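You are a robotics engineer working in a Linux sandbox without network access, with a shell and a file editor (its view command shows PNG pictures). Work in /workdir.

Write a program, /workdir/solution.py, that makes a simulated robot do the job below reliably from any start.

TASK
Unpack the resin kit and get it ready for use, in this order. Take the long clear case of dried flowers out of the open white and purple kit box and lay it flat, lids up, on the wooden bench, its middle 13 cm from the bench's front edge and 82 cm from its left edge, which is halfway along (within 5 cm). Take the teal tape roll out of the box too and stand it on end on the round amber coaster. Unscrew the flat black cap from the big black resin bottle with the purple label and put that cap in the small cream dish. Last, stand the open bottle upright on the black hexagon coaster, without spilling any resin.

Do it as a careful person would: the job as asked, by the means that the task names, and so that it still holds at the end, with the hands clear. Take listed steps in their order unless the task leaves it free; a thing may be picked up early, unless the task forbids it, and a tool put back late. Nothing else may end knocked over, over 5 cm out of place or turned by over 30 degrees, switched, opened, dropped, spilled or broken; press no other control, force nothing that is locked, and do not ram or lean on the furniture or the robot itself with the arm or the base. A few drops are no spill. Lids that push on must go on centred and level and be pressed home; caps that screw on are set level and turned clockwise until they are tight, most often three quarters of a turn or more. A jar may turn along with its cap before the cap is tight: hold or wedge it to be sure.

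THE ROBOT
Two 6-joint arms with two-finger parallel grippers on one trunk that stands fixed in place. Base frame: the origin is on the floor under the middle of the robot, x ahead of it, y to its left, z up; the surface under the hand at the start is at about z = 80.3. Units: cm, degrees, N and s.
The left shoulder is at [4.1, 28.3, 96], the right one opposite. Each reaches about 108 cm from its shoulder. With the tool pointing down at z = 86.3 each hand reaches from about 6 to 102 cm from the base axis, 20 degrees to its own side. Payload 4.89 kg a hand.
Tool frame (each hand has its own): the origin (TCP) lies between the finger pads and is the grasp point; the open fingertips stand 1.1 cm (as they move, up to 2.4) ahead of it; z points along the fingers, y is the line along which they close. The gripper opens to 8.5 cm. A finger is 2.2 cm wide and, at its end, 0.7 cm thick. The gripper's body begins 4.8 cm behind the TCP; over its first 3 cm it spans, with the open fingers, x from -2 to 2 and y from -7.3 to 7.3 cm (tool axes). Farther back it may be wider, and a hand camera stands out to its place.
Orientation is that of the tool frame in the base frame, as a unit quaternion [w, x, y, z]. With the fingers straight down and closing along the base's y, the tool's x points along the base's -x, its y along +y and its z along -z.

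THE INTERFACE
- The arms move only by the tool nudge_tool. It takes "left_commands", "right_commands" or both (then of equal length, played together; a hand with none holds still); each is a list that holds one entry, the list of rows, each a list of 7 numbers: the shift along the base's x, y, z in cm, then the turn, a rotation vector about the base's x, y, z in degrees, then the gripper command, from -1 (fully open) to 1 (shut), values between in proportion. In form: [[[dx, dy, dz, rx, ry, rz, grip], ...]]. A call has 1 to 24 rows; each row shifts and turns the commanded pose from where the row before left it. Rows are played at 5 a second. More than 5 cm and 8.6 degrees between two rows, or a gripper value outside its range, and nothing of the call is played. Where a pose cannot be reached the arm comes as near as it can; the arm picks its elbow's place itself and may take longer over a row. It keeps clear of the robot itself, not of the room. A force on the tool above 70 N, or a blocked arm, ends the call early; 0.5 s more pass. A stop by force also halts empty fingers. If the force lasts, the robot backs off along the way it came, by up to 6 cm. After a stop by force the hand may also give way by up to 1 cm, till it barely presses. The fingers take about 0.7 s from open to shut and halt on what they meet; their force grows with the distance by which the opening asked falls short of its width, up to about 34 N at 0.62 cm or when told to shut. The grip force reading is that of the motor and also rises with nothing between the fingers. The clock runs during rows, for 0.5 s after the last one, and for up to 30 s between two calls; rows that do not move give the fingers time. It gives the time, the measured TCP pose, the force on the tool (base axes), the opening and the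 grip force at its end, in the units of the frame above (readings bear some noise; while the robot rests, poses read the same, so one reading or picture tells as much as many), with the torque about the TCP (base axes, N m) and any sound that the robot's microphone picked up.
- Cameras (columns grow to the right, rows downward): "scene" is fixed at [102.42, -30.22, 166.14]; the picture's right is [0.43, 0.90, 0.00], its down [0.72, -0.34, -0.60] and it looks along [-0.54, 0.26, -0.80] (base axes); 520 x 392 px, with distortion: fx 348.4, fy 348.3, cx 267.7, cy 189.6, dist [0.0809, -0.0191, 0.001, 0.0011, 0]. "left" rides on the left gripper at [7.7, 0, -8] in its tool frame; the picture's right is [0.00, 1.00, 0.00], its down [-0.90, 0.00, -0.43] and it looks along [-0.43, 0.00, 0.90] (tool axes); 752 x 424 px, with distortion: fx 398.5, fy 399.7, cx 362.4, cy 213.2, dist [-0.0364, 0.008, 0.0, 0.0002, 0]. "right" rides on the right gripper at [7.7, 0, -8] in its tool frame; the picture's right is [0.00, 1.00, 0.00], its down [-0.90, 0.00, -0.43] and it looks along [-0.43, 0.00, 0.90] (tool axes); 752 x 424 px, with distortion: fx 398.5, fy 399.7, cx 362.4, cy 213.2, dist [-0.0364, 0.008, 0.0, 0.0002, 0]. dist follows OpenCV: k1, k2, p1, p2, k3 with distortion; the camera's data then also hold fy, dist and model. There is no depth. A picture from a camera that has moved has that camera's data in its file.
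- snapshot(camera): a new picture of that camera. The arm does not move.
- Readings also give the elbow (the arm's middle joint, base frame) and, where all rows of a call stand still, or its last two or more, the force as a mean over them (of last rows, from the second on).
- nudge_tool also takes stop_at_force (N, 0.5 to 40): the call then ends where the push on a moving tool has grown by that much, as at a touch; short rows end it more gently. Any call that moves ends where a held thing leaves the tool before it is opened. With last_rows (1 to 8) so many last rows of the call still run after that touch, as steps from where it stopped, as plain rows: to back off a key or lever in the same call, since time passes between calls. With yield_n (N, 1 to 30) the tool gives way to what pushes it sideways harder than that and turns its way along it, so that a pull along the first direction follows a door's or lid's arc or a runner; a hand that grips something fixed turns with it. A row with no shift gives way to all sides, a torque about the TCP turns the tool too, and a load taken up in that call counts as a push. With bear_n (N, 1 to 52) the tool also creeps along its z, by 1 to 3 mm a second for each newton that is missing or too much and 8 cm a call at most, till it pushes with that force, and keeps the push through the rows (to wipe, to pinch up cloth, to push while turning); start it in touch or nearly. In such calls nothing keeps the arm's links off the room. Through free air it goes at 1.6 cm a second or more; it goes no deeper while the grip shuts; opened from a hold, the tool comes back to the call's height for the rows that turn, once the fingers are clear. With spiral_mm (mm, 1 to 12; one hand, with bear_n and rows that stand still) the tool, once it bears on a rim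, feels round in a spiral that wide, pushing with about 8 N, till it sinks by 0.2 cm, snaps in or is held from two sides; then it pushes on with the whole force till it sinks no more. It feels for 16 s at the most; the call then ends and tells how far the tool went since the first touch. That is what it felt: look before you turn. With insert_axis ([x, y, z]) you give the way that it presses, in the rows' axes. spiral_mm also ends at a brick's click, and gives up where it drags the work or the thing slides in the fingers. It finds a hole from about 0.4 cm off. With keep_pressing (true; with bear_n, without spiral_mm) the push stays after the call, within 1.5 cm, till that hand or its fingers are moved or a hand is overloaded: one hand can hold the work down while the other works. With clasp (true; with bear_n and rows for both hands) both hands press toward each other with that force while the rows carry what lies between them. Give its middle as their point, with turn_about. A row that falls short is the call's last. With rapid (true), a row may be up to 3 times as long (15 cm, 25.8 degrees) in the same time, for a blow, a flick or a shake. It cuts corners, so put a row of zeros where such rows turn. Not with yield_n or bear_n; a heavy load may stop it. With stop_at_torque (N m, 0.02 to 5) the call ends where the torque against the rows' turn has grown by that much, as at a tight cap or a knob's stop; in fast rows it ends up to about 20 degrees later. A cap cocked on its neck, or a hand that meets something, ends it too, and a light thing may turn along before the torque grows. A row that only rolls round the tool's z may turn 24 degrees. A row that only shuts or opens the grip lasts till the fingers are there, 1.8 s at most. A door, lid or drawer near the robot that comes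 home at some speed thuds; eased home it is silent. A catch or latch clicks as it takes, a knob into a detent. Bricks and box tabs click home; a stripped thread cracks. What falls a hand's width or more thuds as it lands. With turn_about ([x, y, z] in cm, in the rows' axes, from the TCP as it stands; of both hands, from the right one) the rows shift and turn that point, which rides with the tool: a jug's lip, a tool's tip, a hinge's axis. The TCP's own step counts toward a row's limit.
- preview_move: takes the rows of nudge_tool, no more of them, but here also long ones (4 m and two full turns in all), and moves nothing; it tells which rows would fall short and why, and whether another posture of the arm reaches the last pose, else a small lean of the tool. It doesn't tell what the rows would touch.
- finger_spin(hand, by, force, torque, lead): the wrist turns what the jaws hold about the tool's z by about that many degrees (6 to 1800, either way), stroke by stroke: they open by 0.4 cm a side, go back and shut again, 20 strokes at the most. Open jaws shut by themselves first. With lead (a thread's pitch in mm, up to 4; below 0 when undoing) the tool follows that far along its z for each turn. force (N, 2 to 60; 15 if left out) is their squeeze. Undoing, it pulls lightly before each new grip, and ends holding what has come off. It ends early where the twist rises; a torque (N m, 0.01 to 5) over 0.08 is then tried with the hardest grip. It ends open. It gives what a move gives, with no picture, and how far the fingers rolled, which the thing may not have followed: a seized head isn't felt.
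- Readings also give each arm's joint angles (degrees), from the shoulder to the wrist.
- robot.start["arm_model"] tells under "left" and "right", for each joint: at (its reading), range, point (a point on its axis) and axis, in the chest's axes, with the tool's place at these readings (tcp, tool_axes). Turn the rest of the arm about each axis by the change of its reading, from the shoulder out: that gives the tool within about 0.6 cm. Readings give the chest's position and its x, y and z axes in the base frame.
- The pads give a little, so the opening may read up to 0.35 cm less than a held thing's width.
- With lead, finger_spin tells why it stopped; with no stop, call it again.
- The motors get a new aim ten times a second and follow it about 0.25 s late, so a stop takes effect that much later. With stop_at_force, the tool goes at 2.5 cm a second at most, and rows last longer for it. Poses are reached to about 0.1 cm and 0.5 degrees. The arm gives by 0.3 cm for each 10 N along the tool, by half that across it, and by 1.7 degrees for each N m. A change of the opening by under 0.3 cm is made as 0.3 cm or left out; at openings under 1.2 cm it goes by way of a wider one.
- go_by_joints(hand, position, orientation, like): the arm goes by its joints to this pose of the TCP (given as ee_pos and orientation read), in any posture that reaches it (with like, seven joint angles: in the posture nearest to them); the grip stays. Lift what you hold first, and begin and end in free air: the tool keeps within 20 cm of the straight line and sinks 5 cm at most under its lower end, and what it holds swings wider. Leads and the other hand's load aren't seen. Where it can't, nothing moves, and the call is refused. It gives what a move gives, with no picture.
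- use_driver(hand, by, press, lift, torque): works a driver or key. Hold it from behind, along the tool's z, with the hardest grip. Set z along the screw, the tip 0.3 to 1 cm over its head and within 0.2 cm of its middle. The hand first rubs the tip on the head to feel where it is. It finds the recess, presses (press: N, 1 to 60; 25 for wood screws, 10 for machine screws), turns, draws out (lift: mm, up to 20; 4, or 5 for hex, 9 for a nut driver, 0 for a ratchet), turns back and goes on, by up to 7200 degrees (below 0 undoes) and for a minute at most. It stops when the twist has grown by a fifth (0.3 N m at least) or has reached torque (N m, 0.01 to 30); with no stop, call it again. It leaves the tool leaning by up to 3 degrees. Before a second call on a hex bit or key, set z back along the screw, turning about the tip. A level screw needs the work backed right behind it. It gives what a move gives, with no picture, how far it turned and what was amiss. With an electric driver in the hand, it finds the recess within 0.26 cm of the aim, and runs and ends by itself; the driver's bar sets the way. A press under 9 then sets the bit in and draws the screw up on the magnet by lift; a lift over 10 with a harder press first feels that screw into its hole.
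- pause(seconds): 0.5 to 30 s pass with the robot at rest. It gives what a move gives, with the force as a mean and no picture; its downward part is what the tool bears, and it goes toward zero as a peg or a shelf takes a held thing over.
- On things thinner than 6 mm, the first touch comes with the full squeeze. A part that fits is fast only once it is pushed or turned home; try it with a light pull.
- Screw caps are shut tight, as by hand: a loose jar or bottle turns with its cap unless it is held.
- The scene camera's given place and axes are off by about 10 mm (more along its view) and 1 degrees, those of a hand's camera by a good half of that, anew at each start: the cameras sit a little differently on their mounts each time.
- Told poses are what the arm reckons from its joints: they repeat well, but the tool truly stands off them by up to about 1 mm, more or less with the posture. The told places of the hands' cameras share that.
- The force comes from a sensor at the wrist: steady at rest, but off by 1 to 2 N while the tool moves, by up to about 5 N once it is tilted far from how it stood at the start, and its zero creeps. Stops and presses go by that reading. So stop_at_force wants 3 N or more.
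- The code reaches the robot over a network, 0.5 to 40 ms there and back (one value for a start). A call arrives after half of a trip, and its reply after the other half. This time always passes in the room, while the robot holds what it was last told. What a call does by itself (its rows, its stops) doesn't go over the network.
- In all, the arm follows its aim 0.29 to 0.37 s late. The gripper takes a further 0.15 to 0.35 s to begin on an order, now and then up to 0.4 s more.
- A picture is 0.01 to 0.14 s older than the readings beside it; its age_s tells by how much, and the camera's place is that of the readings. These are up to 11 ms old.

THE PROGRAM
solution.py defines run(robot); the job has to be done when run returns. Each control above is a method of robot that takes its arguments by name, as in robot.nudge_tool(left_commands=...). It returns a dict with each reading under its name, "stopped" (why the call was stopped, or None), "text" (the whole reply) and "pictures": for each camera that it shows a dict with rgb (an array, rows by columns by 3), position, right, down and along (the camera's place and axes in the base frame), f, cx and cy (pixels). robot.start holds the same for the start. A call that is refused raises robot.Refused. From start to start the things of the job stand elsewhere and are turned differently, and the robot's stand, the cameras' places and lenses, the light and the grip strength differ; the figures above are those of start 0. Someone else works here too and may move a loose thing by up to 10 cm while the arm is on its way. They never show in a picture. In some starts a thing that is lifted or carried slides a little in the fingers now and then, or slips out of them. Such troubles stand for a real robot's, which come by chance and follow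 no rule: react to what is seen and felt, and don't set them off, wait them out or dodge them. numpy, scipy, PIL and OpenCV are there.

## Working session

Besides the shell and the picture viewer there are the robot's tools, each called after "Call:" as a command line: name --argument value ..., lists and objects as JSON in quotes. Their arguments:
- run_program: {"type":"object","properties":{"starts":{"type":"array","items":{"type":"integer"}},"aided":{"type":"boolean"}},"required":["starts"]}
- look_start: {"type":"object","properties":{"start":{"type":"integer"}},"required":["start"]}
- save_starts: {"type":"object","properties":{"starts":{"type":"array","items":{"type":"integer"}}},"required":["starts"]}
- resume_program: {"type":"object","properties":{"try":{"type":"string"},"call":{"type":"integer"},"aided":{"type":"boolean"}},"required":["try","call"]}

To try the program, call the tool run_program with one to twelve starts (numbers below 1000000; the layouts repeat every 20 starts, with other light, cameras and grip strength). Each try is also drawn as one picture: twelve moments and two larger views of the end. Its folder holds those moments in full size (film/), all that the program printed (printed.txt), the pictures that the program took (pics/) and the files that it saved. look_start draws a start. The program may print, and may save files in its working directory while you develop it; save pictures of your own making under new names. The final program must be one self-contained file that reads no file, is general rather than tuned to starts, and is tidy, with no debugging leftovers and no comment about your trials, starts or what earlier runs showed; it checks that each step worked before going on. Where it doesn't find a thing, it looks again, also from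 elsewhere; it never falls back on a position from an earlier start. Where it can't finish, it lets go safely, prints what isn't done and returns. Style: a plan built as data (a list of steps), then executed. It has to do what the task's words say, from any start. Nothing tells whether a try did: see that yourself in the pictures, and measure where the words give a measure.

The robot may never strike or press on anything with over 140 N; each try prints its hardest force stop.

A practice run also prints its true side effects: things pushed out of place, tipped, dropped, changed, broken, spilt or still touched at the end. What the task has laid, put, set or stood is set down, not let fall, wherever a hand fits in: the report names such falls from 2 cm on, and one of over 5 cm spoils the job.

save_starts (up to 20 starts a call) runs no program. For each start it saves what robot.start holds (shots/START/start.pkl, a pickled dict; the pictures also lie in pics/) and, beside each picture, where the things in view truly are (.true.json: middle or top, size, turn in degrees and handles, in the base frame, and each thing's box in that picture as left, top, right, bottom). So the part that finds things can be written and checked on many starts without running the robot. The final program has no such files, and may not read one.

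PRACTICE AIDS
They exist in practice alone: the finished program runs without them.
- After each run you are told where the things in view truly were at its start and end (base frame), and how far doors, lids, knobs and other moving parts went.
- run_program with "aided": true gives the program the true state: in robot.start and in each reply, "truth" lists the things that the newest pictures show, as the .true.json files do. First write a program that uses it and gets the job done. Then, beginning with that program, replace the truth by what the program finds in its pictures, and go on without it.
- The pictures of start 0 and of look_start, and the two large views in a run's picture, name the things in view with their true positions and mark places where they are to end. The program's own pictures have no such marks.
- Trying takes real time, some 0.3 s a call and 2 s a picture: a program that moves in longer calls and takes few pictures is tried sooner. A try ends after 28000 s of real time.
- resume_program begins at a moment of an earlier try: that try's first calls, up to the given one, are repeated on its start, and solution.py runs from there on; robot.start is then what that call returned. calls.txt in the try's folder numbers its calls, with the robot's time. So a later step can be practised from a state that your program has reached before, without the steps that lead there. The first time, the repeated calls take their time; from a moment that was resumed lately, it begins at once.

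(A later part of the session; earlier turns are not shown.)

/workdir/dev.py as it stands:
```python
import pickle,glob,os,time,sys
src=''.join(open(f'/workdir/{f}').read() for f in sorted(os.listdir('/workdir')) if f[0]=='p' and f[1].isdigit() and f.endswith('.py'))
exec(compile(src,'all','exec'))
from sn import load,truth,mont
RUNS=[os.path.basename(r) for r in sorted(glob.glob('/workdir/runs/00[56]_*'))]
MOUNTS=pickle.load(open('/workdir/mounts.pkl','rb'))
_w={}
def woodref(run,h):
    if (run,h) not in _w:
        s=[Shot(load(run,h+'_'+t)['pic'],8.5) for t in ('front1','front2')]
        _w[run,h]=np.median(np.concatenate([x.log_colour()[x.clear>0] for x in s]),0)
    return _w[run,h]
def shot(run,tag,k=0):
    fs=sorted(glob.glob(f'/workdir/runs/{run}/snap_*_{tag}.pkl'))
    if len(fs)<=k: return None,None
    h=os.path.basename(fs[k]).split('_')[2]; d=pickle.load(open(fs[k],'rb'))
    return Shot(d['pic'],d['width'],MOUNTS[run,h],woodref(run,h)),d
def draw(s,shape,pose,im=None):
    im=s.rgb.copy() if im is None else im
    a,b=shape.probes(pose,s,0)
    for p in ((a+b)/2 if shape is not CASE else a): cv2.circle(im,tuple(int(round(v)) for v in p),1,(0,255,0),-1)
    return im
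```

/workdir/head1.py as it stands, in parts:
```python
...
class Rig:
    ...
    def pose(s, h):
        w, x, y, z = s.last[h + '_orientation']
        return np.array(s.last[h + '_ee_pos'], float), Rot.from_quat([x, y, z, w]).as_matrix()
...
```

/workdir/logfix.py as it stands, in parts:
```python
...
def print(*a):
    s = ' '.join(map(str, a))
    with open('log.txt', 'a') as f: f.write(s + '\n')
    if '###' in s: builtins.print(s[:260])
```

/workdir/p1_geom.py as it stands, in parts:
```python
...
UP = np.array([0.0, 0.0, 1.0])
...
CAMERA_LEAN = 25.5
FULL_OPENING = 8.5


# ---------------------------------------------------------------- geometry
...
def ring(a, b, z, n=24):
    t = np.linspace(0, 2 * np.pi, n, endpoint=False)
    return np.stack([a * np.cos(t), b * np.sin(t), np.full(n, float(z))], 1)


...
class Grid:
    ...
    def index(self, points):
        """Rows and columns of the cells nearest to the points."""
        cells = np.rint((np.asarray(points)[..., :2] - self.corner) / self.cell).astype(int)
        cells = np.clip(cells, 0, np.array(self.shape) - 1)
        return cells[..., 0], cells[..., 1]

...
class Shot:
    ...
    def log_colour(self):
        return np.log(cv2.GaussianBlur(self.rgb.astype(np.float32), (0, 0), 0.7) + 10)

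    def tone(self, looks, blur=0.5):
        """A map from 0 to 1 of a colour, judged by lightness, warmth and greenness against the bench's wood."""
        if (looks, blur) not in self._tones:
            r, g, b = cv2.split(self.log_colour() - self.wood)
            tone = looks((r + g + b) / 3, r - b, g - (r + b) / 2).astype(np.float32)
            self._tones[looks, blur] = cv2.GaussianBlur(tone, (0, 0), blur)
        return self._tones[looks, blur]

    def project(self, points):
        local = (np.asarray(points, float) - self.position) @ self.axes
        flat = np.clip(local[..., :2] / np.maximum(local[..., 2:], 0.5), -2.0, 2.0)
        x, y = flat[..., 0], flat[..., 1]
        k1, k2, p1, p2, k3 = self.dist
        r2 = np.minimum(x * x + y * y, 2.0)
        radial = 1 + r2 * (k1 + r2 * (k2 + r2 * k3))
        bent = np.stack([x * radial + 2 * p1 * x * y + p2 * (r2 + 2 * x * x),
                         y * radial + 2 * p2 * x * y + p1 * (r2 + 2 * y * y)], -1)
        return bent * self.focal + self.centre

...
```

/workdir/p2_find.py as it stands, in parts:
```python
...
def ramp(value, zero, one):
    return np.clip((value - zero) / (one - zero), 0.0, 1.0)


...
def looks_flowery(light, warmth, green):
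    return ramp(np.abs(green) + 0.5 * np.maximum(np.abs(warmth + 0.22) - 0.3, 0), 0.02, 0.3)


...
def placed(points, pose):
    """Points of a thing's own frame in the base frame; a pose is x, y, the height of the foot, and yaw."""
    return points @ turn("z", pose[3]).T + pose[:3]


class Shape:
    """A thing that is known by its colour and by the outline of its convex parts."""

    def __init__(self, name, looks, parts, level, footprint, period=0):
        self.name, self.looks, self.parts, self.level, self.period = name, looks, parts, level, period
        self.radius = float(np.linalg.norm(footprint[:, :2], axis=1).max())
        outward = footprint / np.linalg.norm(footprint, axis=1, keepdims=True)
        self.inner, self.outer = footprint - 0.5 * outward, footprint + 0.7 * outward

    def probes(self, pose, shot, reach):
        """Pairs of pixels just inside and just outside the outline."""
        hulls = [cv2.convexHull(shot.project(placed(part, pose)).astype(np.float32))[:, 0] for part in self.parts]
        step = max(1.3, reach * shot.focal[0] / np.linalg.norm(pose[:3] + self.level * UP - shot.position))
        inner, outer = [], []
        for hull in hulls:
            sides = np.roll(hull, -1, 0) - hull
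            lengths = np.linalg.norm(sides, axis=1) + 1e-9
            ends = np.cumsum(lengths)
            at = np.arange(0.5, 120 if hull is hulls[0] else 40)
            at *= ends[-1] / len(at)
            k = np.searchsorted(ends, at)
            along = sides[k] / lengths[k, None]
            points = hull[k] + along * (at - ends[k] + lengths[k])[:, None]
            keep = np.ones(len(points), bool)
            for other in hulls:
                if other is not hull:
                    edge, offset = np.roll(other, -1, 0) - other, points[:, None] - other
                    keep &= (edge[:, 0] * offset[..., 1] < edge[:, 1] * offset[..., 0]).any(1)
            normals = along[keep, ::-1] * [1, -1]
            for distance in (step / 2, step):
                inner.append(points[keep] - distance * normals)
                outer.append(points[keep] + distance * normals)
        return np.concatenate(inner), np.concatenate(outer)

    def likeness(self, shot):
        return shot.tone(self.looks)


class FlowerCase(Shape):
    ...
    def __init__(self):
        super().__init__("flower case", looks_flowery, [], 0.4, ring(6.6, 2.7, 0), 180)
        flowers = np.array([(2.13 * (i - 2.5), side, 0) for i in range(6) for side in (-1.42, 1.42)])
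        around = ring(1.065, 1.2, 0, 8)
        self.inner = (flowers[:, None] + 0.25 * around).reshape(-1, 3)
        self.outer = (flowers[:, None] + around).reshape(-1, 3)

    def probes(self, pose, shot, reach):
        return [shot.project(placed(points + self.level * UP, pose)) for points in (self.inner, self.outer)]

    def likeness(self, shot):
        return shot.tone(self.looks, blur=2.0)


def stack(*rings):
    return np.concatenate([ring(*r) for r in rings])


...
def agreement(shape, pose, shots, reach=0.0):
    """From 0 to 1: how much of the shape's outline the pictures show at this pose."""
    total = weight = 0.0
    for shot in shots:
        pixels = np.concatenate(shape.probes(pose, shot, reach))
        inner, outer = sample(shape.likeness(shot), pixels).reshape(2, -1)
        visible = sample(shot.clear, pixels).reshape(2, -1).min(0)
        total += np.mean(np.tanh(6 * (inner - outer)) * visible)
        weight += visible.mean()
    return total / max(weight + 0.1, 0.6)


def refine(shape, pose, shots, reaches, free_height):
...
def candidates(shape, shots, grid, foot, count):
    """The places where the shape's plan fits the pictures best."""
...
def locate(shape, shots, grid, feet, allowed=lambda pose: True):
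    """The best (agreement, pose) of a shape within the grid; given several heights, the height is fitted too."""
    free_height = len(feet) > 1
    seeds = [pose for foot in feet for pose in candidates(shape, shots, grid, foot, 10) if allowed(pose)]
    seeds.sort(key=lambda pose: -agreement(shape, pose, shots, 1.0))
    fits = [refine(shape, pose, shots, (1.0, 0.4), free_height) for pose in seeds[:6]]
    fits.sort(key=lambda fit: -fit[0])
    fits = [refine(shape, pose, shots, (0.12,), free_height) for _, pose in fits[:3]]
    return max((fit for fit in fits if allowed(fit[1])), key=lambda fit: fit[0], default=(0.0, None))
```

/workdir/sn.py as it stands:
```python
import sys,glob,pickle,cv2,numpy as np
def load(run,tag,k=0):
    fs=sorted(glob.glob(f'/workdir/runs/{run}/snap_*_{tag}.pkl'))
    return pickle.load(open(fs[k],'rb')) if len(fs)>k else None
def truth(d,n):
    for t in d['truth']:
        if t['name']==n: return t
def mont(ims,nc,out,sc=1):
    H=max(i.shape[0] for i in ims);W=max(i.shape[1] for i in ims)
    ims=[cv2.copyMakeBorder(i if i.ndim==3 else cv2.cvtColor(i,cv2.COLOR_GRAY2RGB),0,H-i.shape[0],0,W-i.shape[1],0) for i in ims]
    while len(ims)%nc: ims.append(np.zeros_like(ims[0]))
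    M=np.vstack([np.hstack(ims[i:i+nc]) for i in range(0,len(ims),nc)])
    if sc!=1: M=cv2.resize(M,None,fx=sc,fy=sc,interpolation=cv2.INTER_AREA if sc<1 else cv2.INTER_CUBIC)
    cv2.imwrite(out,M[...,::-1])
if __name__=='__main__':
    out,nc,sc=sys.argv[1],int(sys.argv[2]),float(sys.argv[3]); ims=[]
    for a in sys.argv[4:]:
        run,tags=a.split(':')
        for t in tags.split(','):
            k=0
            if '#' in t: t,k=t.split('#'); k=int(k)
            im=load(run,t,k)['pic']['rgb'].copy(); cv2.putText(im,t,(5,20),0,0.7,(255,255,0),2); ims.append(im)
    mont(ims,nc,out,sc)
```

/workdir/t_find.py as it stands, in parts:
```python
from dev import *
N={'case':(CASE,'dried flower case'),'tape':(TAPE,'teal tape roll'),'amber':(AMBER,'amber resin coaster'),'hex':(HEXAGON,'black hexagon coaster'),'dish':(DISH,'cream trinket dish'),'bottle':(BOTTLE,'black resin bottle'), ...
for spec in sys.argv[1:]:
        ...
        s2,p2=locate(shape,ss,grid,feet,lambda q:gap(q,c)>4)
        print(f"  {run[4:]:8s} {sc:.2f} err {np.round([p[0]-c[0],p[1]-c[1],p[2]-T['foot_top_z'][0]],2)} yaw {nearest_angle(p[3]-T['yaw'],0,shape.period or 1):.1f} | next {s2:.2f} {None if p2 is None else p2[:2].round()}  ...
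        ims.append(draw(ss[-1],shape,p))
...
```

```bash
cd /workdir; python t_find.py case:left_back,right_back:80,82.5,85 case:caseA,caseB:80,82.5,85:14 tape:left_back,right_back:80,82.5 tape:tapeA,tapeB:80,82.5:14 bottle:right_back:80.2 bottle:bottleA,bottleB:80.2:14
```

```text
case:left_back,right_back:80,82.5,85
  start1   0.38 err [-0.11  8.69 -3.35] yaw -87.6 | next 0.38 [79.  4.] 0.7s
  start7   0.41 err [-2.82  9.66 -5.99] yaw -2.7 | next 0.41 [82. 15.] 0.7s
  start10  0.61 err [-0.08 -0.13  0.13] yaw 0.4 | next 0.34 [ 95. -68.] 0.7s
  start2   0.63 err [-0.04 -0.02  0.04] yaw 0.2 | next 0.39 [ 90. -60.] 0.7s
  start3   0.64 err [-0.12 -0.04  0.18] yaw 0.2 | next 0.42 [ 90. -64.] 0.7s
  start4   0.47 err [  9.64 -54.33   5.85] yaw -3.6 | next 0.47 [ 89. -59.] 0.7s
  start5   0.52 err [-0.13  0.01 -0.01] yaw 0.7 | next 0.35 [72. 44.] 0.7s
  start6   0.58 err [ 0.02 -0.12  0.04] yaw 0.8 | next 0.37 [51. 31.] 0.7s
  start8   0.55 err [ 0.07 -0.07 -0.15] yaw 0.6 | next 0.39 [ 94. -69.] 0.7s
  start9   0.64 err [-0.03 -0.13  0.12] yaw 0.0 | next 0.48 [ 88. -62.] 0.7s
case:caseA,caseB:80,82.5,85:14
  start1   0.78 err [-0.06  0.08  0.19] yaw -0.2 | next 0.61 [ 80. -11.] 0.3s
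  start7   0.76 err [-0.07  0.03 -0.07] yaw -0.1 | next 0.59 [85. 10.] 0.3s
  start10  0.77 err [ 0.04 -0.   -0.01] yaw -0.3 | next 0.58 [ 75. -11.] 0.3s
  start2   0.76 err [-0.01  0.05  0.16] yaw -0.3 | next 0.59 [75. 10.] 0.3s
  start3   0.78 err [ 0.07 -0.03  0.11] yaw -0.3 | next 0.60 [75.  5.] 0.3s
  start4   0.76 err [-0.   -0.04  0.09] yaw -0.1 | next 0.61 [ 80. -11.] 0.3s
  start5   0.73 err [-0.09 -0.01 -0.12] yaw 0.1 | next 0.56 [80. 10.] 0.3s
  start6   0.78 err [-0.02 -0.08  0.06] yaw 0.1 | next 0.61 [80.  5.] 0.4s
  start8   0.76 err [ 0.04 -0.13  0.19] yaw -0.0 | next 0.58 [ 80. -11.] 0.3s
  start9   0.81 err [0.01 0.07 0.11] yaw -0.3 | next 0.61 [74. -9.] 0.3s
tape:left_back,right_back:80,82.5
  start1   0.58 err [-0.12  0.03  0.37] yaw 0.0 | next 0.06 [67. 49.] 0.3s
  start7   0.59 err [-0.    0.07 -0.01] yaw 0.0 | next 0.30 [92. 22.] 0.3s
  start10  0.60 err [-0.12  0.01  0.31] yaw 0.0 | next 0.05 [62. 47.] 0.3s
  start2   0.64 err [-0.07  0.05  0.24] yaw 0.0 | next 0.05 [75. 56.] 0.4s
  start3   0.64 err [-0.14  0.04  0.33] yaw 0.0 | next 0.11 [73. 48.] 0.3s
  start4   0.61 err [-0.1  -0.01  0.28] yaw 0.0 | next 0.28 [88.  2.] 0.3s
  start5   0.55 err [-0.08  0.1   0.09] yaw 0.0 | next 0.10 [ 86. -74.] 0.3s
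  start6   0.55 err [-0.04 -0.01  0.24] yaw 0.0 | next 0.09 [67. 54.] 0.3s
  start8   0.57 err [0.06 0.1  0.18] yaw 0.0 | next 0.40 [92.  2.] 0.3s
  start9   0.64 err [-0.06 -0.02  0.32] yaw 0.0 | next 0.24 [63. 41.] 0.3s
tape:tapeA,tapeB:80,82.5:14
  start1   0.66 err [ 0.15 -0.13 -0.05] yaw 0.0 | next 0.18 [88.  5.] 0.3s
  start7   0.70 err [-0.02  0.03 -0.13] yaw 0.0 | next 0.13 [181.  47.] 0.3s
  start10  0.67 err [ 0.11 -0.09 -0.06] yaw 0.0 | next 0.01 [97. 17.] 0.3s
  start2   0.68 err [0.02 0.03 0.09] yaw 0.0 | next 0.15 [83. 15.] 0.3s
  start3   0.70 err [ 0.12 -0.05  0.02] yaw 0.0 | next 0.17 [83. 10.] 0.3s
  start4   0.68 err [ 0.15 -0.07  0.  ] yaw 0.0 | next 0.21 [184.  40.] 0.3s
  start5   0.67 err [-0.03  0.04 -0.19] yaw 0.0 | next 0.18 [88. 15.] 0.3s
  start6   0.68 err [ 0.02 -0.07  0.02] yaw 0.0 | next 0.18 [223.  56.] 0.3s
  start8   0.67 err [-0.01 -0.03 -0.19] yaw 0.0 | next 0.21 [84. -0.] 0.3s
  start9   0.70 err [ 0.12 -0.08 -0.  ] yaw 0.0 | next 0.08 [130.  27.] 0.3s
bottle:right_back:80.2
  start1   0.65 err [ 0.1   0.03 -0.1 ] yaw -0.3 | next 0.32 [ 58. -17.] 0.4s
  start7   0.63 err [ 0.12 -0.01 -0.1 ] yaw -2.3 | next 0.27 [52.  4.] 0.4s
  start10  0.51 err [-0.72  0.07 -0.1 ] yaw 23.0 | next 0.27 [ 76. -19.] 0.3s
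  start2   0.42 err [-1.04  0.04 -0.1 ] yaw 33.4 | next 0.27 [ 92. -29.] 0.4s
  start3   0.51 err [-1.14  0.19 -0.1 ] yaw 29.2 | next 0.32 [ 76. -15.] 0.3s
  start4   0.55 err [-1.05  0.02 -0.1 ] yaw 31.4 | next 0.25 [ 80. -19.] 0.3s
  start5   0.70 err [ 0.07  0.05 -0.1 ] yaw -1.1 | next 0.29 [ 78. -22.] 0.4s
  start6   0.52 err [-0.92  0.02 -0.1 ] yaw 30.9 | next 0.23 [ 92. -13.] 0.3s
  start8   0.54 err [-0.95 -0.07 -0.1 ] yaw 30.8 | next 0.24 [ 78. -20.] 0.4s
  start9   0.65 err [ 0.1  -0.12 -0.1 ] yaw -0.5 | next 0.22 [ 76. -19.] 0.3s
bottle:bottleA,bottleB:80.2:14
  start1   0.61 err [ 0.02  0.21 -0.1 ] yaw 0.4 | next 0.18 [ 81. -38.] 0.5s
  start7   0.66 err [ 0.08  0.04 -0.1 ] yaw 0.4 | next 0.14 [ 85. -25.] 0.5s
  start10  0.67 err [ 0.08  0.07 -0.1 ] yaw 0.6 | next 0.19 [ 67. -40.] 0.6s
  start2   0.60 err [ 0.09  0.23 -0.1 ] yaw 2.1 | next 0.25 [88. -9.] 0.6s
  start3   0.66 err [-0.01  0.15 -0.1 ] yaw 0.5 | next 0.20 [ 76. -33.] 0.5s
  start4   0.65 err [ 0.03  0.12 -0.1 ] yaw 0.9 | next 0.22 [ 74. -20.] 0.7s
  start5   0.66 err [ 0.01  0.06 -0.1 ] yaw 0.4 | next 0.22 [ 81. -28.] 0.5s
  start6   0.63 err [ 0.15  0.03 -0.1 ] yaw 0.2 | next 0.19 [ 81. -32.] 0.5s
  start8   0.63 err [ 0.08  0.16 -0.1 ] yaw 1.4 | next 0.23 [ 83. -43.] 0.5s
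  start9   0.62 err [ 0.03  0.12 -0.1 ] yaw 0.6 | next 0.24 [ 88. -19.] 0.5s
```

```bash
cd /workdir; cat > t_map.py <<'E'
from dev import *
looks=globals()[sys.argv[1]]; ims=[]
crop=int(sys.argv[2]); tn=sys.argv[3]
for a in sys.argv[4:]:
    run,tags=a.split(':')
    for t in tags.split(','):
        s,d=shot(run,t); m=s.tone(looks); im=s.rgb*(0.5+0.5*s.clear[...,None]); m=np.dstack([m*255]*3)
        if crop:
            u,v=s.project(np.array(truth(d,tn)['centre'])).astype(int)
            f=lambda x:cv2.resize(cv2.getRectSubPix(x.astype(np.uint8),(2*crop,2*crop),(int(u),int(v))),(320,320),interpolation=cv2.INTER_CUBIC)
            im,m=f(im),f(m)
        ims+= [im.astype(np.uint8),m.astype(np.uint8)]
mont(ims,6 if crop else 4,'view/a.png',1 if crop else 0.62)
E
python t_map.py looks_flowery 80 'dried flower case' 005_start1:left_back,right_back,caseA 005_start7:left_back,right_back,caseA 006_start4:left_back,right_back,caseLaid 006_start9:left_back,right_back,caseLaid
```

```text
(no output)
```

View /workdir/view/a.png

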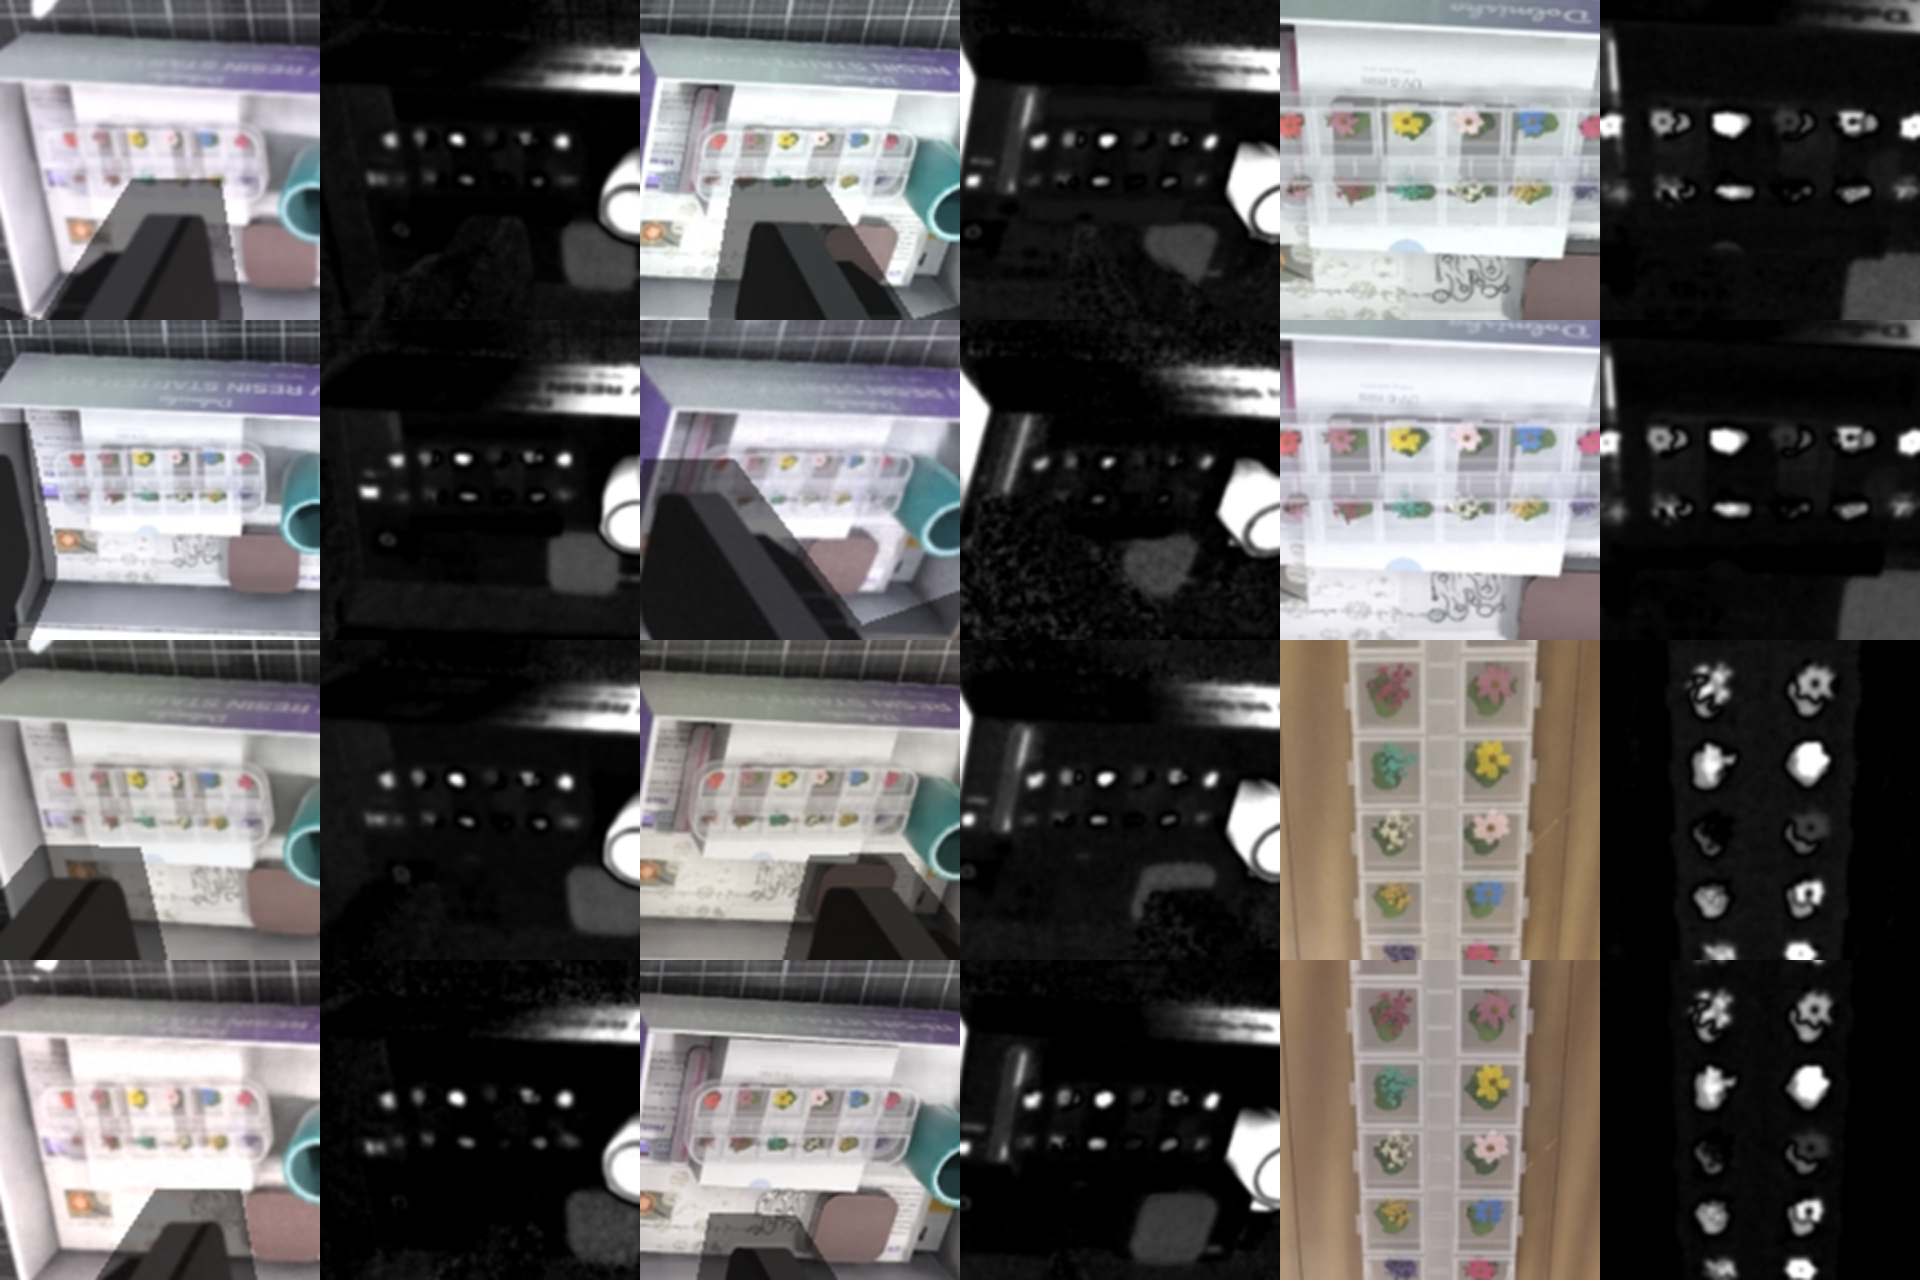

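```bash
cd /workdir; python - <<'E'
s=open('p2_find.py').read()
s=s.replace('''    return ramp(np.abs(green) + 0.5 * np.maximum(np.abs(warmth + 0.22) - 0.3, 0), 0.02, 0.3)
''','''    return (np.abs(green) + 0.5 * np.maximum(np.abs(warmth + 0.22) - 0.25, 0)) * ramp(light, -1.0, -0.4)
''')
s=s.replace('''        return shot.tone(self.looks, blur=2.0)
''','''        return shot.tone(self.looks, self.small_spots)

    @staticmethod
    def small_spots(tone, pixels_per_cm):
        spots = cv2.GaussianBlur(tone, (0, 0), 0.1 * pixels_per_cm)
        spots = cv2.morphologyEx(spots, cv2.MORPH_TOPHAT, np.ones((int(2 * pixels_per_cm) | 1,) * 2))
        return cv2.GaussianBlur(np.sqrt(ramp(spots, 0.01, 0.2)), (0, 0), 0.15 * pixels_per_cm)
''')
s=s.replace('''        return [shot.project(placed(points + self.level * UP, pose)) for points in (self.inner, self.outer)]
''','''        return [shot.project(placed(points + self.level * UP, pose)) for points in (self.inner, self.outer)]

    def contrast(self, inner, outer):
        walls = np.sort(outer.reshape(12, -1), axis=1)[:, -3:].mean(1)
        return np.repeat(np.tanh(4 * (inner.reshape(12, -1).mean(1) - walls)), len(inner) // 12)
''')
s=s.replace('''    def likeness(self, shot):
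        return shot.tone(self.looks)
''','''    def contrast(self, inner, outer):
        return np.tanh(6 * (inner - outer))

    def likeness(self, shot):
        return shot.tone(self.looks)
''')
s=s.replace("np.mean(np.tanh(6 * (inner - outer)) * visible)","np.mean(shape.contrast(inner, outer) * visible)")
s=s.replace('''    seeds = [pose for foot in feet for pose in candidates(shape, shots, grid, foot, 10) if allowed(pose)]
    seeds.sort(key=lambda pose: -agreement(shape, pose, shots, 1.0))
    fits = [refine(shape, pose, shots, (1.0, 0.4), free_height) for pose in seeds[:6]]
    fits.sort(key=lambda fit: -fit[0])
    fits = [refine(shape, pose, shots, (0.12,), free_height) for _, pose in fits[:3]]
    return max((fit for fit in fits if allowed(fit[1])), key=lambda fit: fit[0], default=(0.0, None))
''','''
    def best_of(seeds, reaches, count):
        fits = [refine(shape, pose, shots, reaches, free_height) for pose in seeds]
        fits = [fit for fit in fits if min(feet) - 1 < fit[1][2] < max(feet) + 1.5 and allowed(fit[1])]
        return sorted(fits, key=lambda fit: -fit[0])[:count]

    seeds = [pose for foot in feet for pose in candidates(shape, shots, grid, foot, 10) if allowed(pose)]
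    seeds.sort(key=lambda pose: -agreement(shape, pose, shots, 1.0))
    seeds = [pose for _, pose in best_of(seeds[:8], (1.0, 0.4), 2)]
    fits = best_of([rival for pose in seeds for rival in shape.rivals(pose)], (0.8, 0.35, 0.12), 1)
    return fits[0] if fits else (0.0, None)
''')
s=s.replace('''    def contrast(self, inner, outer):
        return np.tanh(6 * (inner - outer))
''','''    def rivals(self, pose):
        """The pose, and others that a fit may mistake for it."""
        return [pose + [0, 0, 0, yaw] for yaw in ((0, -30, 30, 90) if self.period == 180 else (0,))]

    def contrast(self, inner, outer):
        return np.tanh(6 * (inner - outer))
''')
s=s.replace('''    def contrast(self, inner, outer):
        walls''','''    def rivals(self, pose):
        return [np.r_[placed(np.array([2.13 * shift, 0, 0]), pose), pose[3]] for shift in (0, -1, 1, -2, 2)]

    def contrast(self, inner, outer):
        walls''')
open('p2_find.py','w').write(s)
s=open('p1_geom.py').read()
a=s.index("    def tone(self"); b=s.index("    def project(self")
s=s[:a]+'''    def tone(self, looks, sift=None):
        """A map of how much each pixel has a colour, judged by lightness, warmth and greenness against the wood."""
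        if looks not in self._tones:
            r, g, b = cv2.split(self.log_colour() - self.wood)
            tone = looks((r + g + b) / 3, r - b, g - (r + b) / 2).astype(np.float32)
            distance = (self.position[2] - BENCH_Z - 2) / max(-self.axes[2, 2], 0.5)
            self._tones[looks] = sift(tone, self.focal[0] / max(distance, 8)) if sift else tone
        return self._tones[looks]

'''+s[b:]
s=s.replace("FULL_OPENING = 8.5\n","FULL_OPENING = 8.5\nBENCH_Z = 80.0\n")
open('p1_geom.py','w').write(s)
E
python t_find.py case:left_back,right_back:80,82.5,85 case:caseA,caseB:80,82.5,85:14 case:caseLaid:80:14 bottle:right_back:80.2 bottle:bottleSet:80:14 open:done:80.6:14 tape:tapeStood:80.7:14 cap:capIn:80.3:6
```

```text
case:left_back,right_back:80,82.5,85
  start1   0.65 err [-0.15 -0.09  0.35] yaw 0.2 | next 0.30 [79. -1.] 1.2s
  start7   0.51 err [-0.01 -0.1  -0.1 ] yaw 0.2 | next 0.45 [85.  1.] 1.2s
  start10  0.62 err [-0.18 -0.09  0.24] yaw 0.7 | next 0.30 [67. 31.] 1.2s
  start2   0.69 err [-0.12 -0.06  0.12] yaw 0.2 | next 0.45 [75.  1.] 1.2s
  start3   0.68 err [-0.17 -0.06  0.22] yaw -0.1 | next 0.41 [75. -4.] 1.2s
  start4   0.57 err [-0.12 -0.2   0.21] yaw 0.1 | next 0.33 [81. 31.] 1.5s
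  start5   0.57 err [-0.14  0.01 -0.05] yaw 0.5 | next 0.39 [80.  1.] 1.2s
  start6   0.63 err [-0.02 -0.16  0.04] yaw 0.4 | next 0.37 [80. -4.] 1.2s
  start8   0.63 err [-0.04 -0.07 -0.01] yaw 0.4 | next 0.29 [66. 27.] 1.2s
  start9   0.72 err [-0.13 -0.11  0.19] yaw -0.0 | next 0.42 [74. -1.] 1.1s
case:caseA,caseB:80,82.5,85:14
  start1   0.82 err [-0.09  0.14  0.23] yaw -0.3 | next 0.62 [ 79. -11.] 0.9s
  start7   0.80 err [-0.11  0.1  -0.09] yaw -0.5 | next 0.63 [85. 10.] 0.9s
  start10  0.79 err [-0.   -0.01  0.06] yaw -0.1 | next 0.55 [ 74. -11.] 0.9s
  start2   0.81 err [-0.05  0.16  0.17] yaw -0.5 | next 0.63 [75. 10.] 0.9s
  start3   0.82 err [0.05 0.09 0.12] yaw -0.2 | next 0.63 [75.  5.] 0.8s
  start4   0.78 err [-0.09  0.    0.2 ] yaw -0.0 | next 0.61 [ 79. -11.] 1.0s
  start5   0.75 err [-0.1  -0.1  -0.21] yaw -0.2 | next 0.51 [80. 10.] 0.9s
  start6   0.82 err [-0.04 -0.01  0.04] yaw -0.7 | next 0.63 [80.  5.] 0.9s
  start8   0.78 err [-0.02 -0.06  0.25] yaw -0.5 | next 0.58 [ 79. -11.] 0.9s
  start9   0.88 err [-0.03  0.08  0.16] yaw -0.5 | next 0.66 [74. -9.] 0.9s
case:caseLaid:80:14
  start1   0.84 err [0.13 0.07 0.  ] yaw -0.7 | next 0.63 [ 49. -27.] 0.3s
  start7   0.84 err [0.14 0.15 0.  ] yaw -0.8 | next 0.73 [54. -6.] 0.3s
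  start10  0.84 err [0.26 0.03 0.  ] yaw -0.4 | next 0.60 [ 43. -27.] 0.3s
  start2   0.84 err [0.16 0.07 0.  ] yaw -1.3 | next 0.73 [44. -6.] 0.3s
  start3   0.83 err [0.23 0.04 0.  ] yaw -0.8 | next 0.70 [ 44. -11.] 0.3s
  start4   0.84 err [ 0.18 -0.    0.  ] yaw -0.7 | next 0.69 [ 48. -27.] 0.4s
  start5   0.76 err [-0.06  0.19  0.  ] yaw -1.0 | next 0.54 [49. -5.] 0.3s
  start6   0.84 err [0.11 0.03 0.  ] yaw -0.8 | next 0.64 [ 48. -11.] 0.5s
  start8   0.84 err [0.38 0.01 0.  ] yaw -0.5 | next 0.61 [ 48. -27.] 0.3s
  start9   0.86 err [0.13 0.05 0.  ] yaw -0.3 | next 0.65 [ 43. -24.] 0.3s
bottle:right_back:80.2
  start1   0.63 err [ 0.11  0.04 -0.1 ] yaw -0.7 | next 0.32 [ 58. -17.] 0.8s
  start7   0.62 err [ 0.11 -0.02 -0.1 ] yaw -2.5 | next 0.27 [51.  2.] 0.9s
  start10  0.67 err [ 0.07 -0.03 -0.1 ] yaw -0.3 | next 0.35 [ 91. -44.] 0.8s
  start2   0.68 err [ 0.11  0.05 -0.1 ] yaw -0.7 | next 0.28 [ 92. -30.] 0.8s
  start3   0.69 err [ 0.02  0.19 -0.1 ] yaw 0.4 | next 0.33 [ 76. -15.] 0.7s
  start4   0.63 err [ 0.1   0.03 -0.1 ] yaw -1.2 | next 0.26 [ 89. -35.] 1.0s
  start5   0.70 err [ 0.07  0.05 -0.1 ] yaw -1.1 | next 0.30 [ 78. -22.] 0.8s
  start6   0.62 err [ 0.23 -0.01 -0.1 ] yaw -0.8 | next 0.24 [ 82. -15.] 0.8s
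  start8   0.59 err [ 0.19 -0.04 -0.1 ] yaw -1.0 | next 0.23 [ 81. -19.] 0.9s
  start9   0.65 err [ 0.1  -0.11 -0.1 ] yaw -0.5 | next 0.26 [ 78. -20.] 0.7s
bottle:bottleSet:80:14
  start1   0.68 err [-0.03  0.21  0.  ] yaw 0.8 | next 0.32 [ 57. -22.] 0.7s
  start7   0.72 err [0.07 0.08 0.  ] yaw 0.5 | next 0.27 [54.  7.] 1.6s
  start10  0.71 err [0.08 0.07 0.  ] yaw 2.2 | next 0.21 [ 59. -19.] 0.9s
  start2   0.70 err [-0.02  0.27  0.  ] yaw 1.4 | next 0.24 [47.  9.] 0.9s
  start3   0.75 err [0.   0.18 0.  ] yaw 1.2 | next 0.30 [45.  1.] 0.8s
  start4   0.72 err [0.01 0.16 0.  ] yaw 0.8 | next 0.23 [ 73. -19.] 0.8s
  start5   0.75 err [-0.08  0.13  0.  ] yaw 1.4 | next 0.39 [47.  9.] 1.1s
  start6   0.70 err [0.12 0.2  0.  ] yaw 0.8 | next 0.16 [55. -8.] 0.7s
  start8   0.72 err [0.11 0.09 0.  ] yaw 0.4 | next 0.33 [43. -4.] 0.7s
  start9   0.69 err [0.01 0.23 0.  ] yaw 1.2 | next 0.21 [46.  0.] 0.7s
open:done:80.6:14
  start1   0.42 err [ 0.3  -0.74 -0.1 ] yaw 32.9 | next 0.28 [ 75. -19.] 0.7s
  start7   0.35 err [-0.87  0.23  0.  ] yaw -19.0 | next 0.33 [39. -1.] 0.7s
  start10  0.63 err [ 0.04 -0.08  0.6 ] yaw 0.5 | next 0.28 [26.  1.] 0.6s
  start2   0.42 err [-0.86  0.22  0.  ] yaw -19.0 | next 0.17 [59.  7.] 0.6s
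  start3   0.41 err [-1.04  0.5   0.  ] yaw -27.0 | next 0.42 [28. -2.] 0.8s
  start4   0.48 err [-0.33 -1.08  0.  ] yaw -13.4 | next 0.23 [47. 15.] 0.7s
  start5   0.38 err [-0.92  0.31  0.  ] yaw -20.5 | next 0.31 [34.  3.] 0.7s
  start6   0.38 err [-0.82  0.37  0.  ] yaw -23.8 | next 0.19 [65. -5.] 0.7s
  start8   0.40 err [-0.44 -0.54  0.  ] yaw -27.1 | next 0.34 [34. -9.] 0.6s
  start9   0.53 err [-0.19 -0.19  0.6 ] yaw -4.2 | next 0.30 [29.  9.] 0.6s
tape:tapeStood:80.7:14
  start1   0.63 err [ 0.08 -0.08  0.  ] yaw 0.0 | next 0.03 [69. 44.] 0.1s
  start7   0.63 err [-0.11 -0.03  0.  ] yaw 0.0 | next 0.00 [46. 51.] 0.1s
  start10  0.65 err [ 0.06 -0.12  0.  ] yaw 0.0 | next 0.00 [38. 37.] 0.1s
  start2   0.65 err [-0.01  0.01  0.  ] yaw 0.0 | next 0.00 [54. 50.] 0.1s
  start3   0.63 err [ 0.   -0.04  0.  ] yaw 0.0 | next 0.09 [63. 50.] 0.1s
  start4   0.65 err [0.02 0.06 0.  ] yaw 0.0 | next 0.03 [68. 44.] 0.1s
  start5   0.60 err [-0.07  0.05  0.  ] yaw 0.0 | next 0.00 [43. 52.] 0.1s
  start6   0.61 err [-0.07 -0.09  0.  ] yaw 0.0 | next 0.00 [54. 48.] 0.1s
  start8   0.63 err [-0.13  0.02  0.  ] yaw 0.0 | next 0.00 [45. 27.] 0.1s
  start9   0.68 err [ 0.03 -0.04  0.  ] yaw 0.0 | next 0.00 [48. 14.] 0.1s
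cap:capIn:80.3:6
  start1   0.40 err [ 0.12  0.28 -0.1 ] yaw 0.0 | next 0.04 [ 48. -74.] 0.2s
  start7   0.39 err [-0.01  0.09 -0.1 ] yaw 0.0 | next 0.19 [ 48. -36.] 0.1s
  start10  0.47 err [ 0.02  0.26 -0.1 ] yaw 0.0 | next 0.15 [ 33. -47.] 0.1s
  start3   0.43 err [-0.04  0.28 -0.1 ] yaw 0.0 | next 0.21 [ 58. -37.] 0.1s
  start4   0.41 err [-0.25  0.24 -0.1 ] yaw 0.0 | next 0.14 [ 35. -39.] 0.1s
  start5   0.51 err [-0.22  0.12 -0.1 ] yaw 0.0 | next 0.13 [ 51. -59.] 0.1s
  start6   0.44 err [-0.04  0.07 -0.1 ] yaw 0.0 | next 0.11 [ 45. -40.] 0.1s
  start8   0.43 err [-0.15  0.12 -0.1 ] yaw 0.0 | next 0.06 [ 44. -66.] 0.1s
  start9   0.43 err [-0.19  0.24 -0.1 ] yaw 0.0 | next 0.21 [ 47. -33.] 0.1s
```

```bash
cd /workdir; cat > t_over.py <<'E'
from dev import *
N={'case':(CASE,'dried flower case'),'tape':(TAPE,'teal tape roll'),'amber':(AMBER,'amber resin coaster'),'hex':(HEXAGON,'black hexagon coaster'),'dish':(DISH,'cream trinket dish'),'bottle':(BOTTLE,'black resin bottle'),'open':(OPEN_BOTTLE,'black resin bottle'),'cap':(CAP,'flat black cap')}
ims=[]
for a in sys.argv[1:]:
    name,run,tags,crop=a.split(':'); shape,tn=N[name]; crop=int(crop)
    for t in tags.split(','):
        s,d=shot(run,t); T=truth(d,tn); pose=np.r_[T['centre'][:2],T['foot_top_z'][0],T['yaw']]
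        u,v=s.project(np.array(T['centre'])); k=400/(2*crop)
        M=np.array([[k,0,200-k*u],[0,k,200-k*v]]); im=cv2.warpAffine((255*(s.rgb/255.)**0.6).astype(np.uint8),M,(400,400),flags=cv2.INTER_CUBIC)
        A,B=shape.probes(pose,s,0)
        for p in (A+B)/2*k+M[:,2]: cv2.circle(im,tuple(int(round(x)) for x in p),1,(0,255,0),-1)
        cv2.putText(im,f'{t} {agreement(shape,pose,[s]):.2f}',(5,20),0,0.6,(255,255,0),2); ims.append(im)
mont(ims,4,'view/a.png',1)
E
python t_over.py cap:006_start3:capIn,lost:40 2>/dev/null; python t_over.py cap:006_start3:capIn:40 cap:006_start2:lost:60 bottle:006_start3:bottleA,bottleB,bottleSet,held:100 open:006_start3:openA,openB,done:100 tape:006_start3:tapeA,tapeB,tapeStood:80
```

```text
(no output)
```

View /workdir/view/a.png

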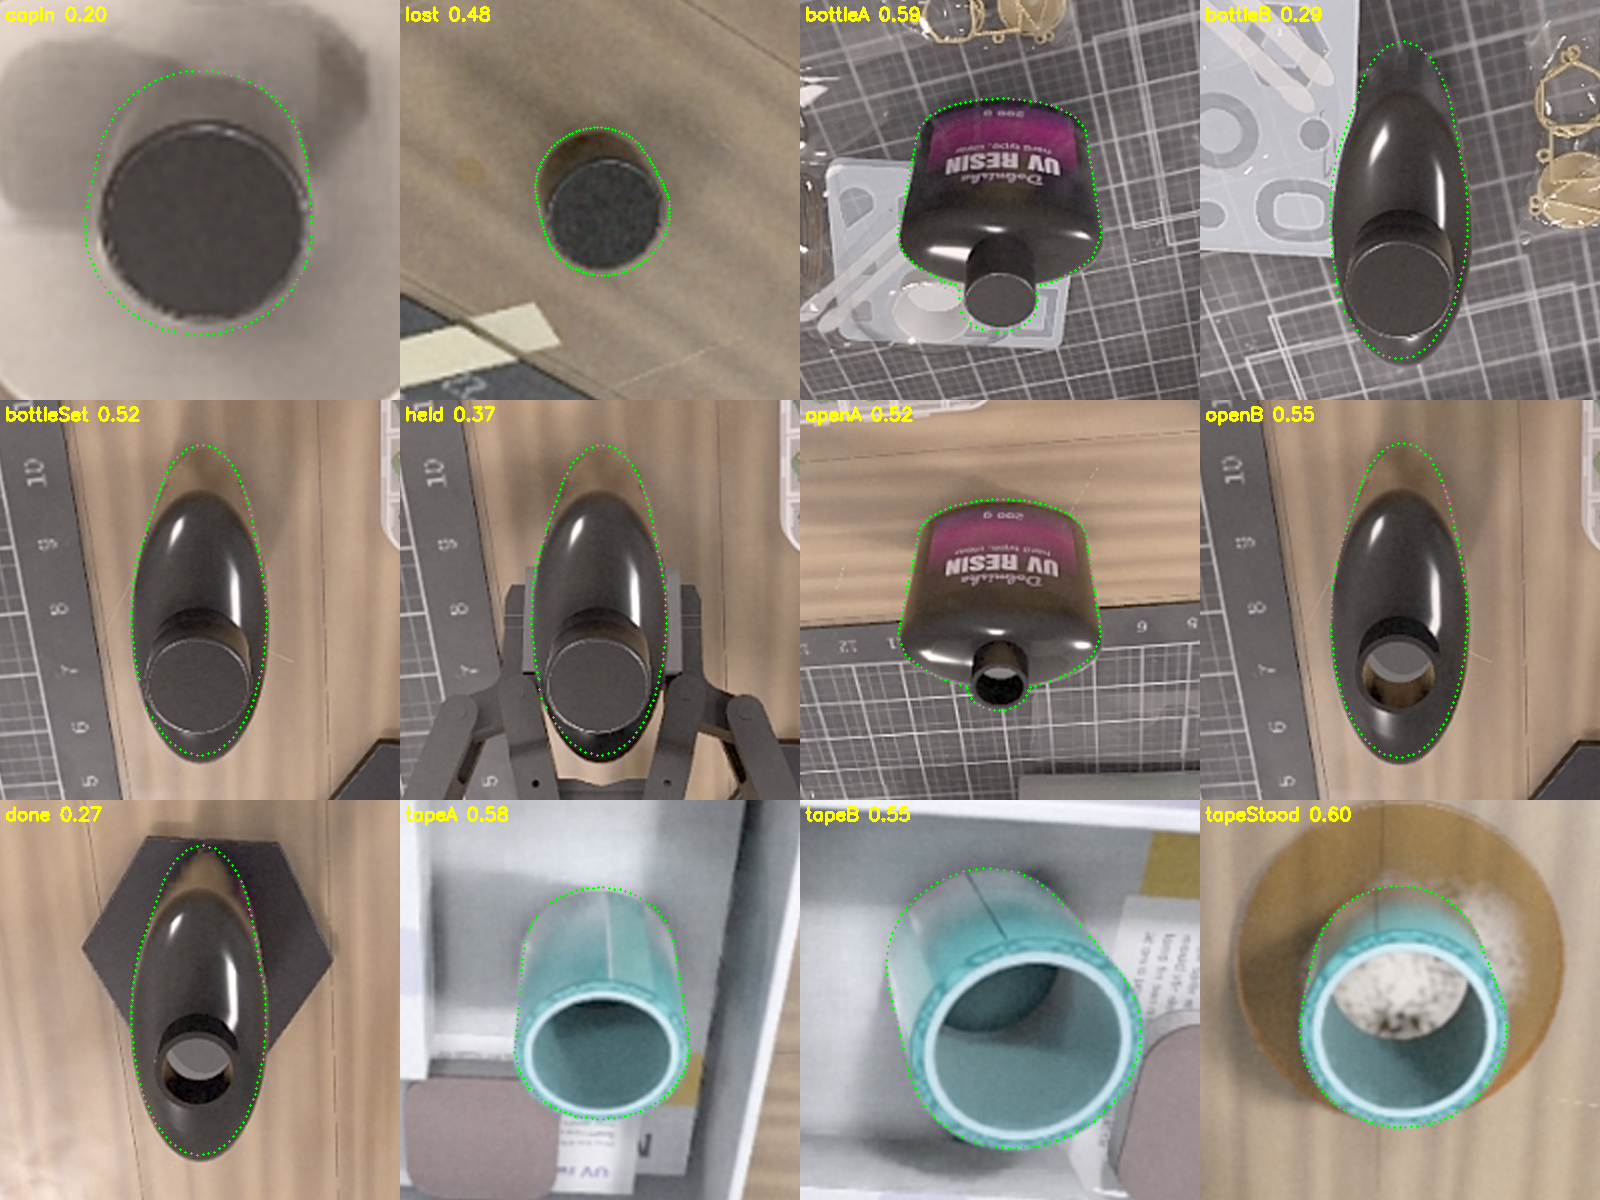

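```bash
cd /workdir; python - <<'E'
s=open('p2_find.py').read()
s=s.replace('''    def __init__(self, name, looks, parts, level, footprint, period=0):
        self.name, self.looks, self.parts, self.level, self.period = name, looks, parts, level, period
''','''    def __init__(self, name, looks, parts, level, footprint, period=0, glossy_below=0.0):
        self.name, self.looks, self.parts, self.level, self.period = name, looks, parts, level, period
        self.tops = [part[part[:, 2] >= glossy_below] for part in parts]
''')
s=s.replace('''        """Pairs of pixels just inside and just outside the outline."""
        hulls = [cv2.convexHull(shot.project(placed(part, pose)).astype(np.float32))[:, 0] for part in self.parts]
        step = max(1.3, reach * shot.focal[0] / np.linalg.norm(pose[:3] + self.level * UP - shot.position))
''','''        """Pairs of pixels just inside and just outside the outline.

        Seen steeply, glossy walls mirror their surroundings, so then only the top counts.
        """
        sight = pose[:3] + self.level * UP - shot.position
        parts = self.tops if np.hypot(*sight[:2]) < 0.55 * abs(sight[2]) else self.parts
        hulls = [cv2.convexHull(shot.project(placed(part, pose)).astype(np.float32))[:, 0] for part in parts]
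        step = max(2.0, reach * shot.focal[0] / np.linalg.norm(sight))
''')
open('p2_find.py','w').write(s)
E
cat > t_prof.py <<'E'
from dev import *
data=[]
for run in RUNS:
    for t in ('bottleA','bottleB','bottleSet','left_prehold','right_back'):
        s,d=shot(run,t); T=truth(d,'black resin bottle')
        if T['tilt']<1: data.append((s,np.r_[T['centre'][:2],T['foot_top_z'][0],T['yaw']],t))
def make(p):
    a,b,z1,z2,z3,z4,r,zt,k2,k3=p
    body=stack((a-.1,b-.07,0),(a,b,0.4),(a,b,z1),(a*.94,b*k2,z2),(a*.75,b*k3,z3),(1.4,1.3,z4))
    return Shape('b',looks_black,[body,stack((r,r,10),(r,r,zt))],8,ring(4.2,2.6,0),180,6)
p0=np.array([4,1.92,8.1,8.9,9.6,10,1.37,12.2,.95,.83])
f=lambda p:-np.mean([agreement(make(p),q,[s]) for s,q,t in data])
print(f(p0))
st=np.array([.1,.05,.3,.3,.2,.2,.05,.1,.03,.05]); p=p0.copy(); best=f(p)
for it in range(14):
    ch=False
    for i in range(len(p)):
        for sg in (1,-1):
            q=p.copy(); q[i]+=sg*st[i]; v=f(q)
            if v<best-1e-4: p,best,ch=q,v,True; break
    if not ch: st/=2
print(p.round(2),best)
for t in ('bottleA','bottleB','bottleSet','left_prehold','right_back'):
    E=[]
    for s,q,tt in data:
        if tt==t:
            sc,pp=refine(make(p),q,[s],(0.4,0.12),False); E.append(np.r_[sc,pp-q])
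    print(t,np.mean(E,0).round(2),np.std(E,0).round(2))
E
python t_prof.py
```

```text
-0.6311762
[ 3.91  1.84  8.36  9.2   9.4   9.8   1.2  12.1   0.98  0.83] -0.7551774
bottleA [0.84 0.01 0.01 0.   0.01] [0.01 0.05 0.06 0.   0.15]
bottleB [ 0.82 -0.    0.03  0.    0.35] [0.01 0.05 0.07 0.   0.22]
bottleSet [ 0.88 -0.01  0.02  0.   -0.05] [0.01 0.07 0.05 0.   0.2 ]
left_prehold [ 0.73 -0.   -0.23  0.    0.29] [0.03 0.08 0.1  0.   0.77]
right_back [ 0.84 -0.02 -0.    0.   -0.29] [0.02 0.05 0.06 0.   0.38]
```

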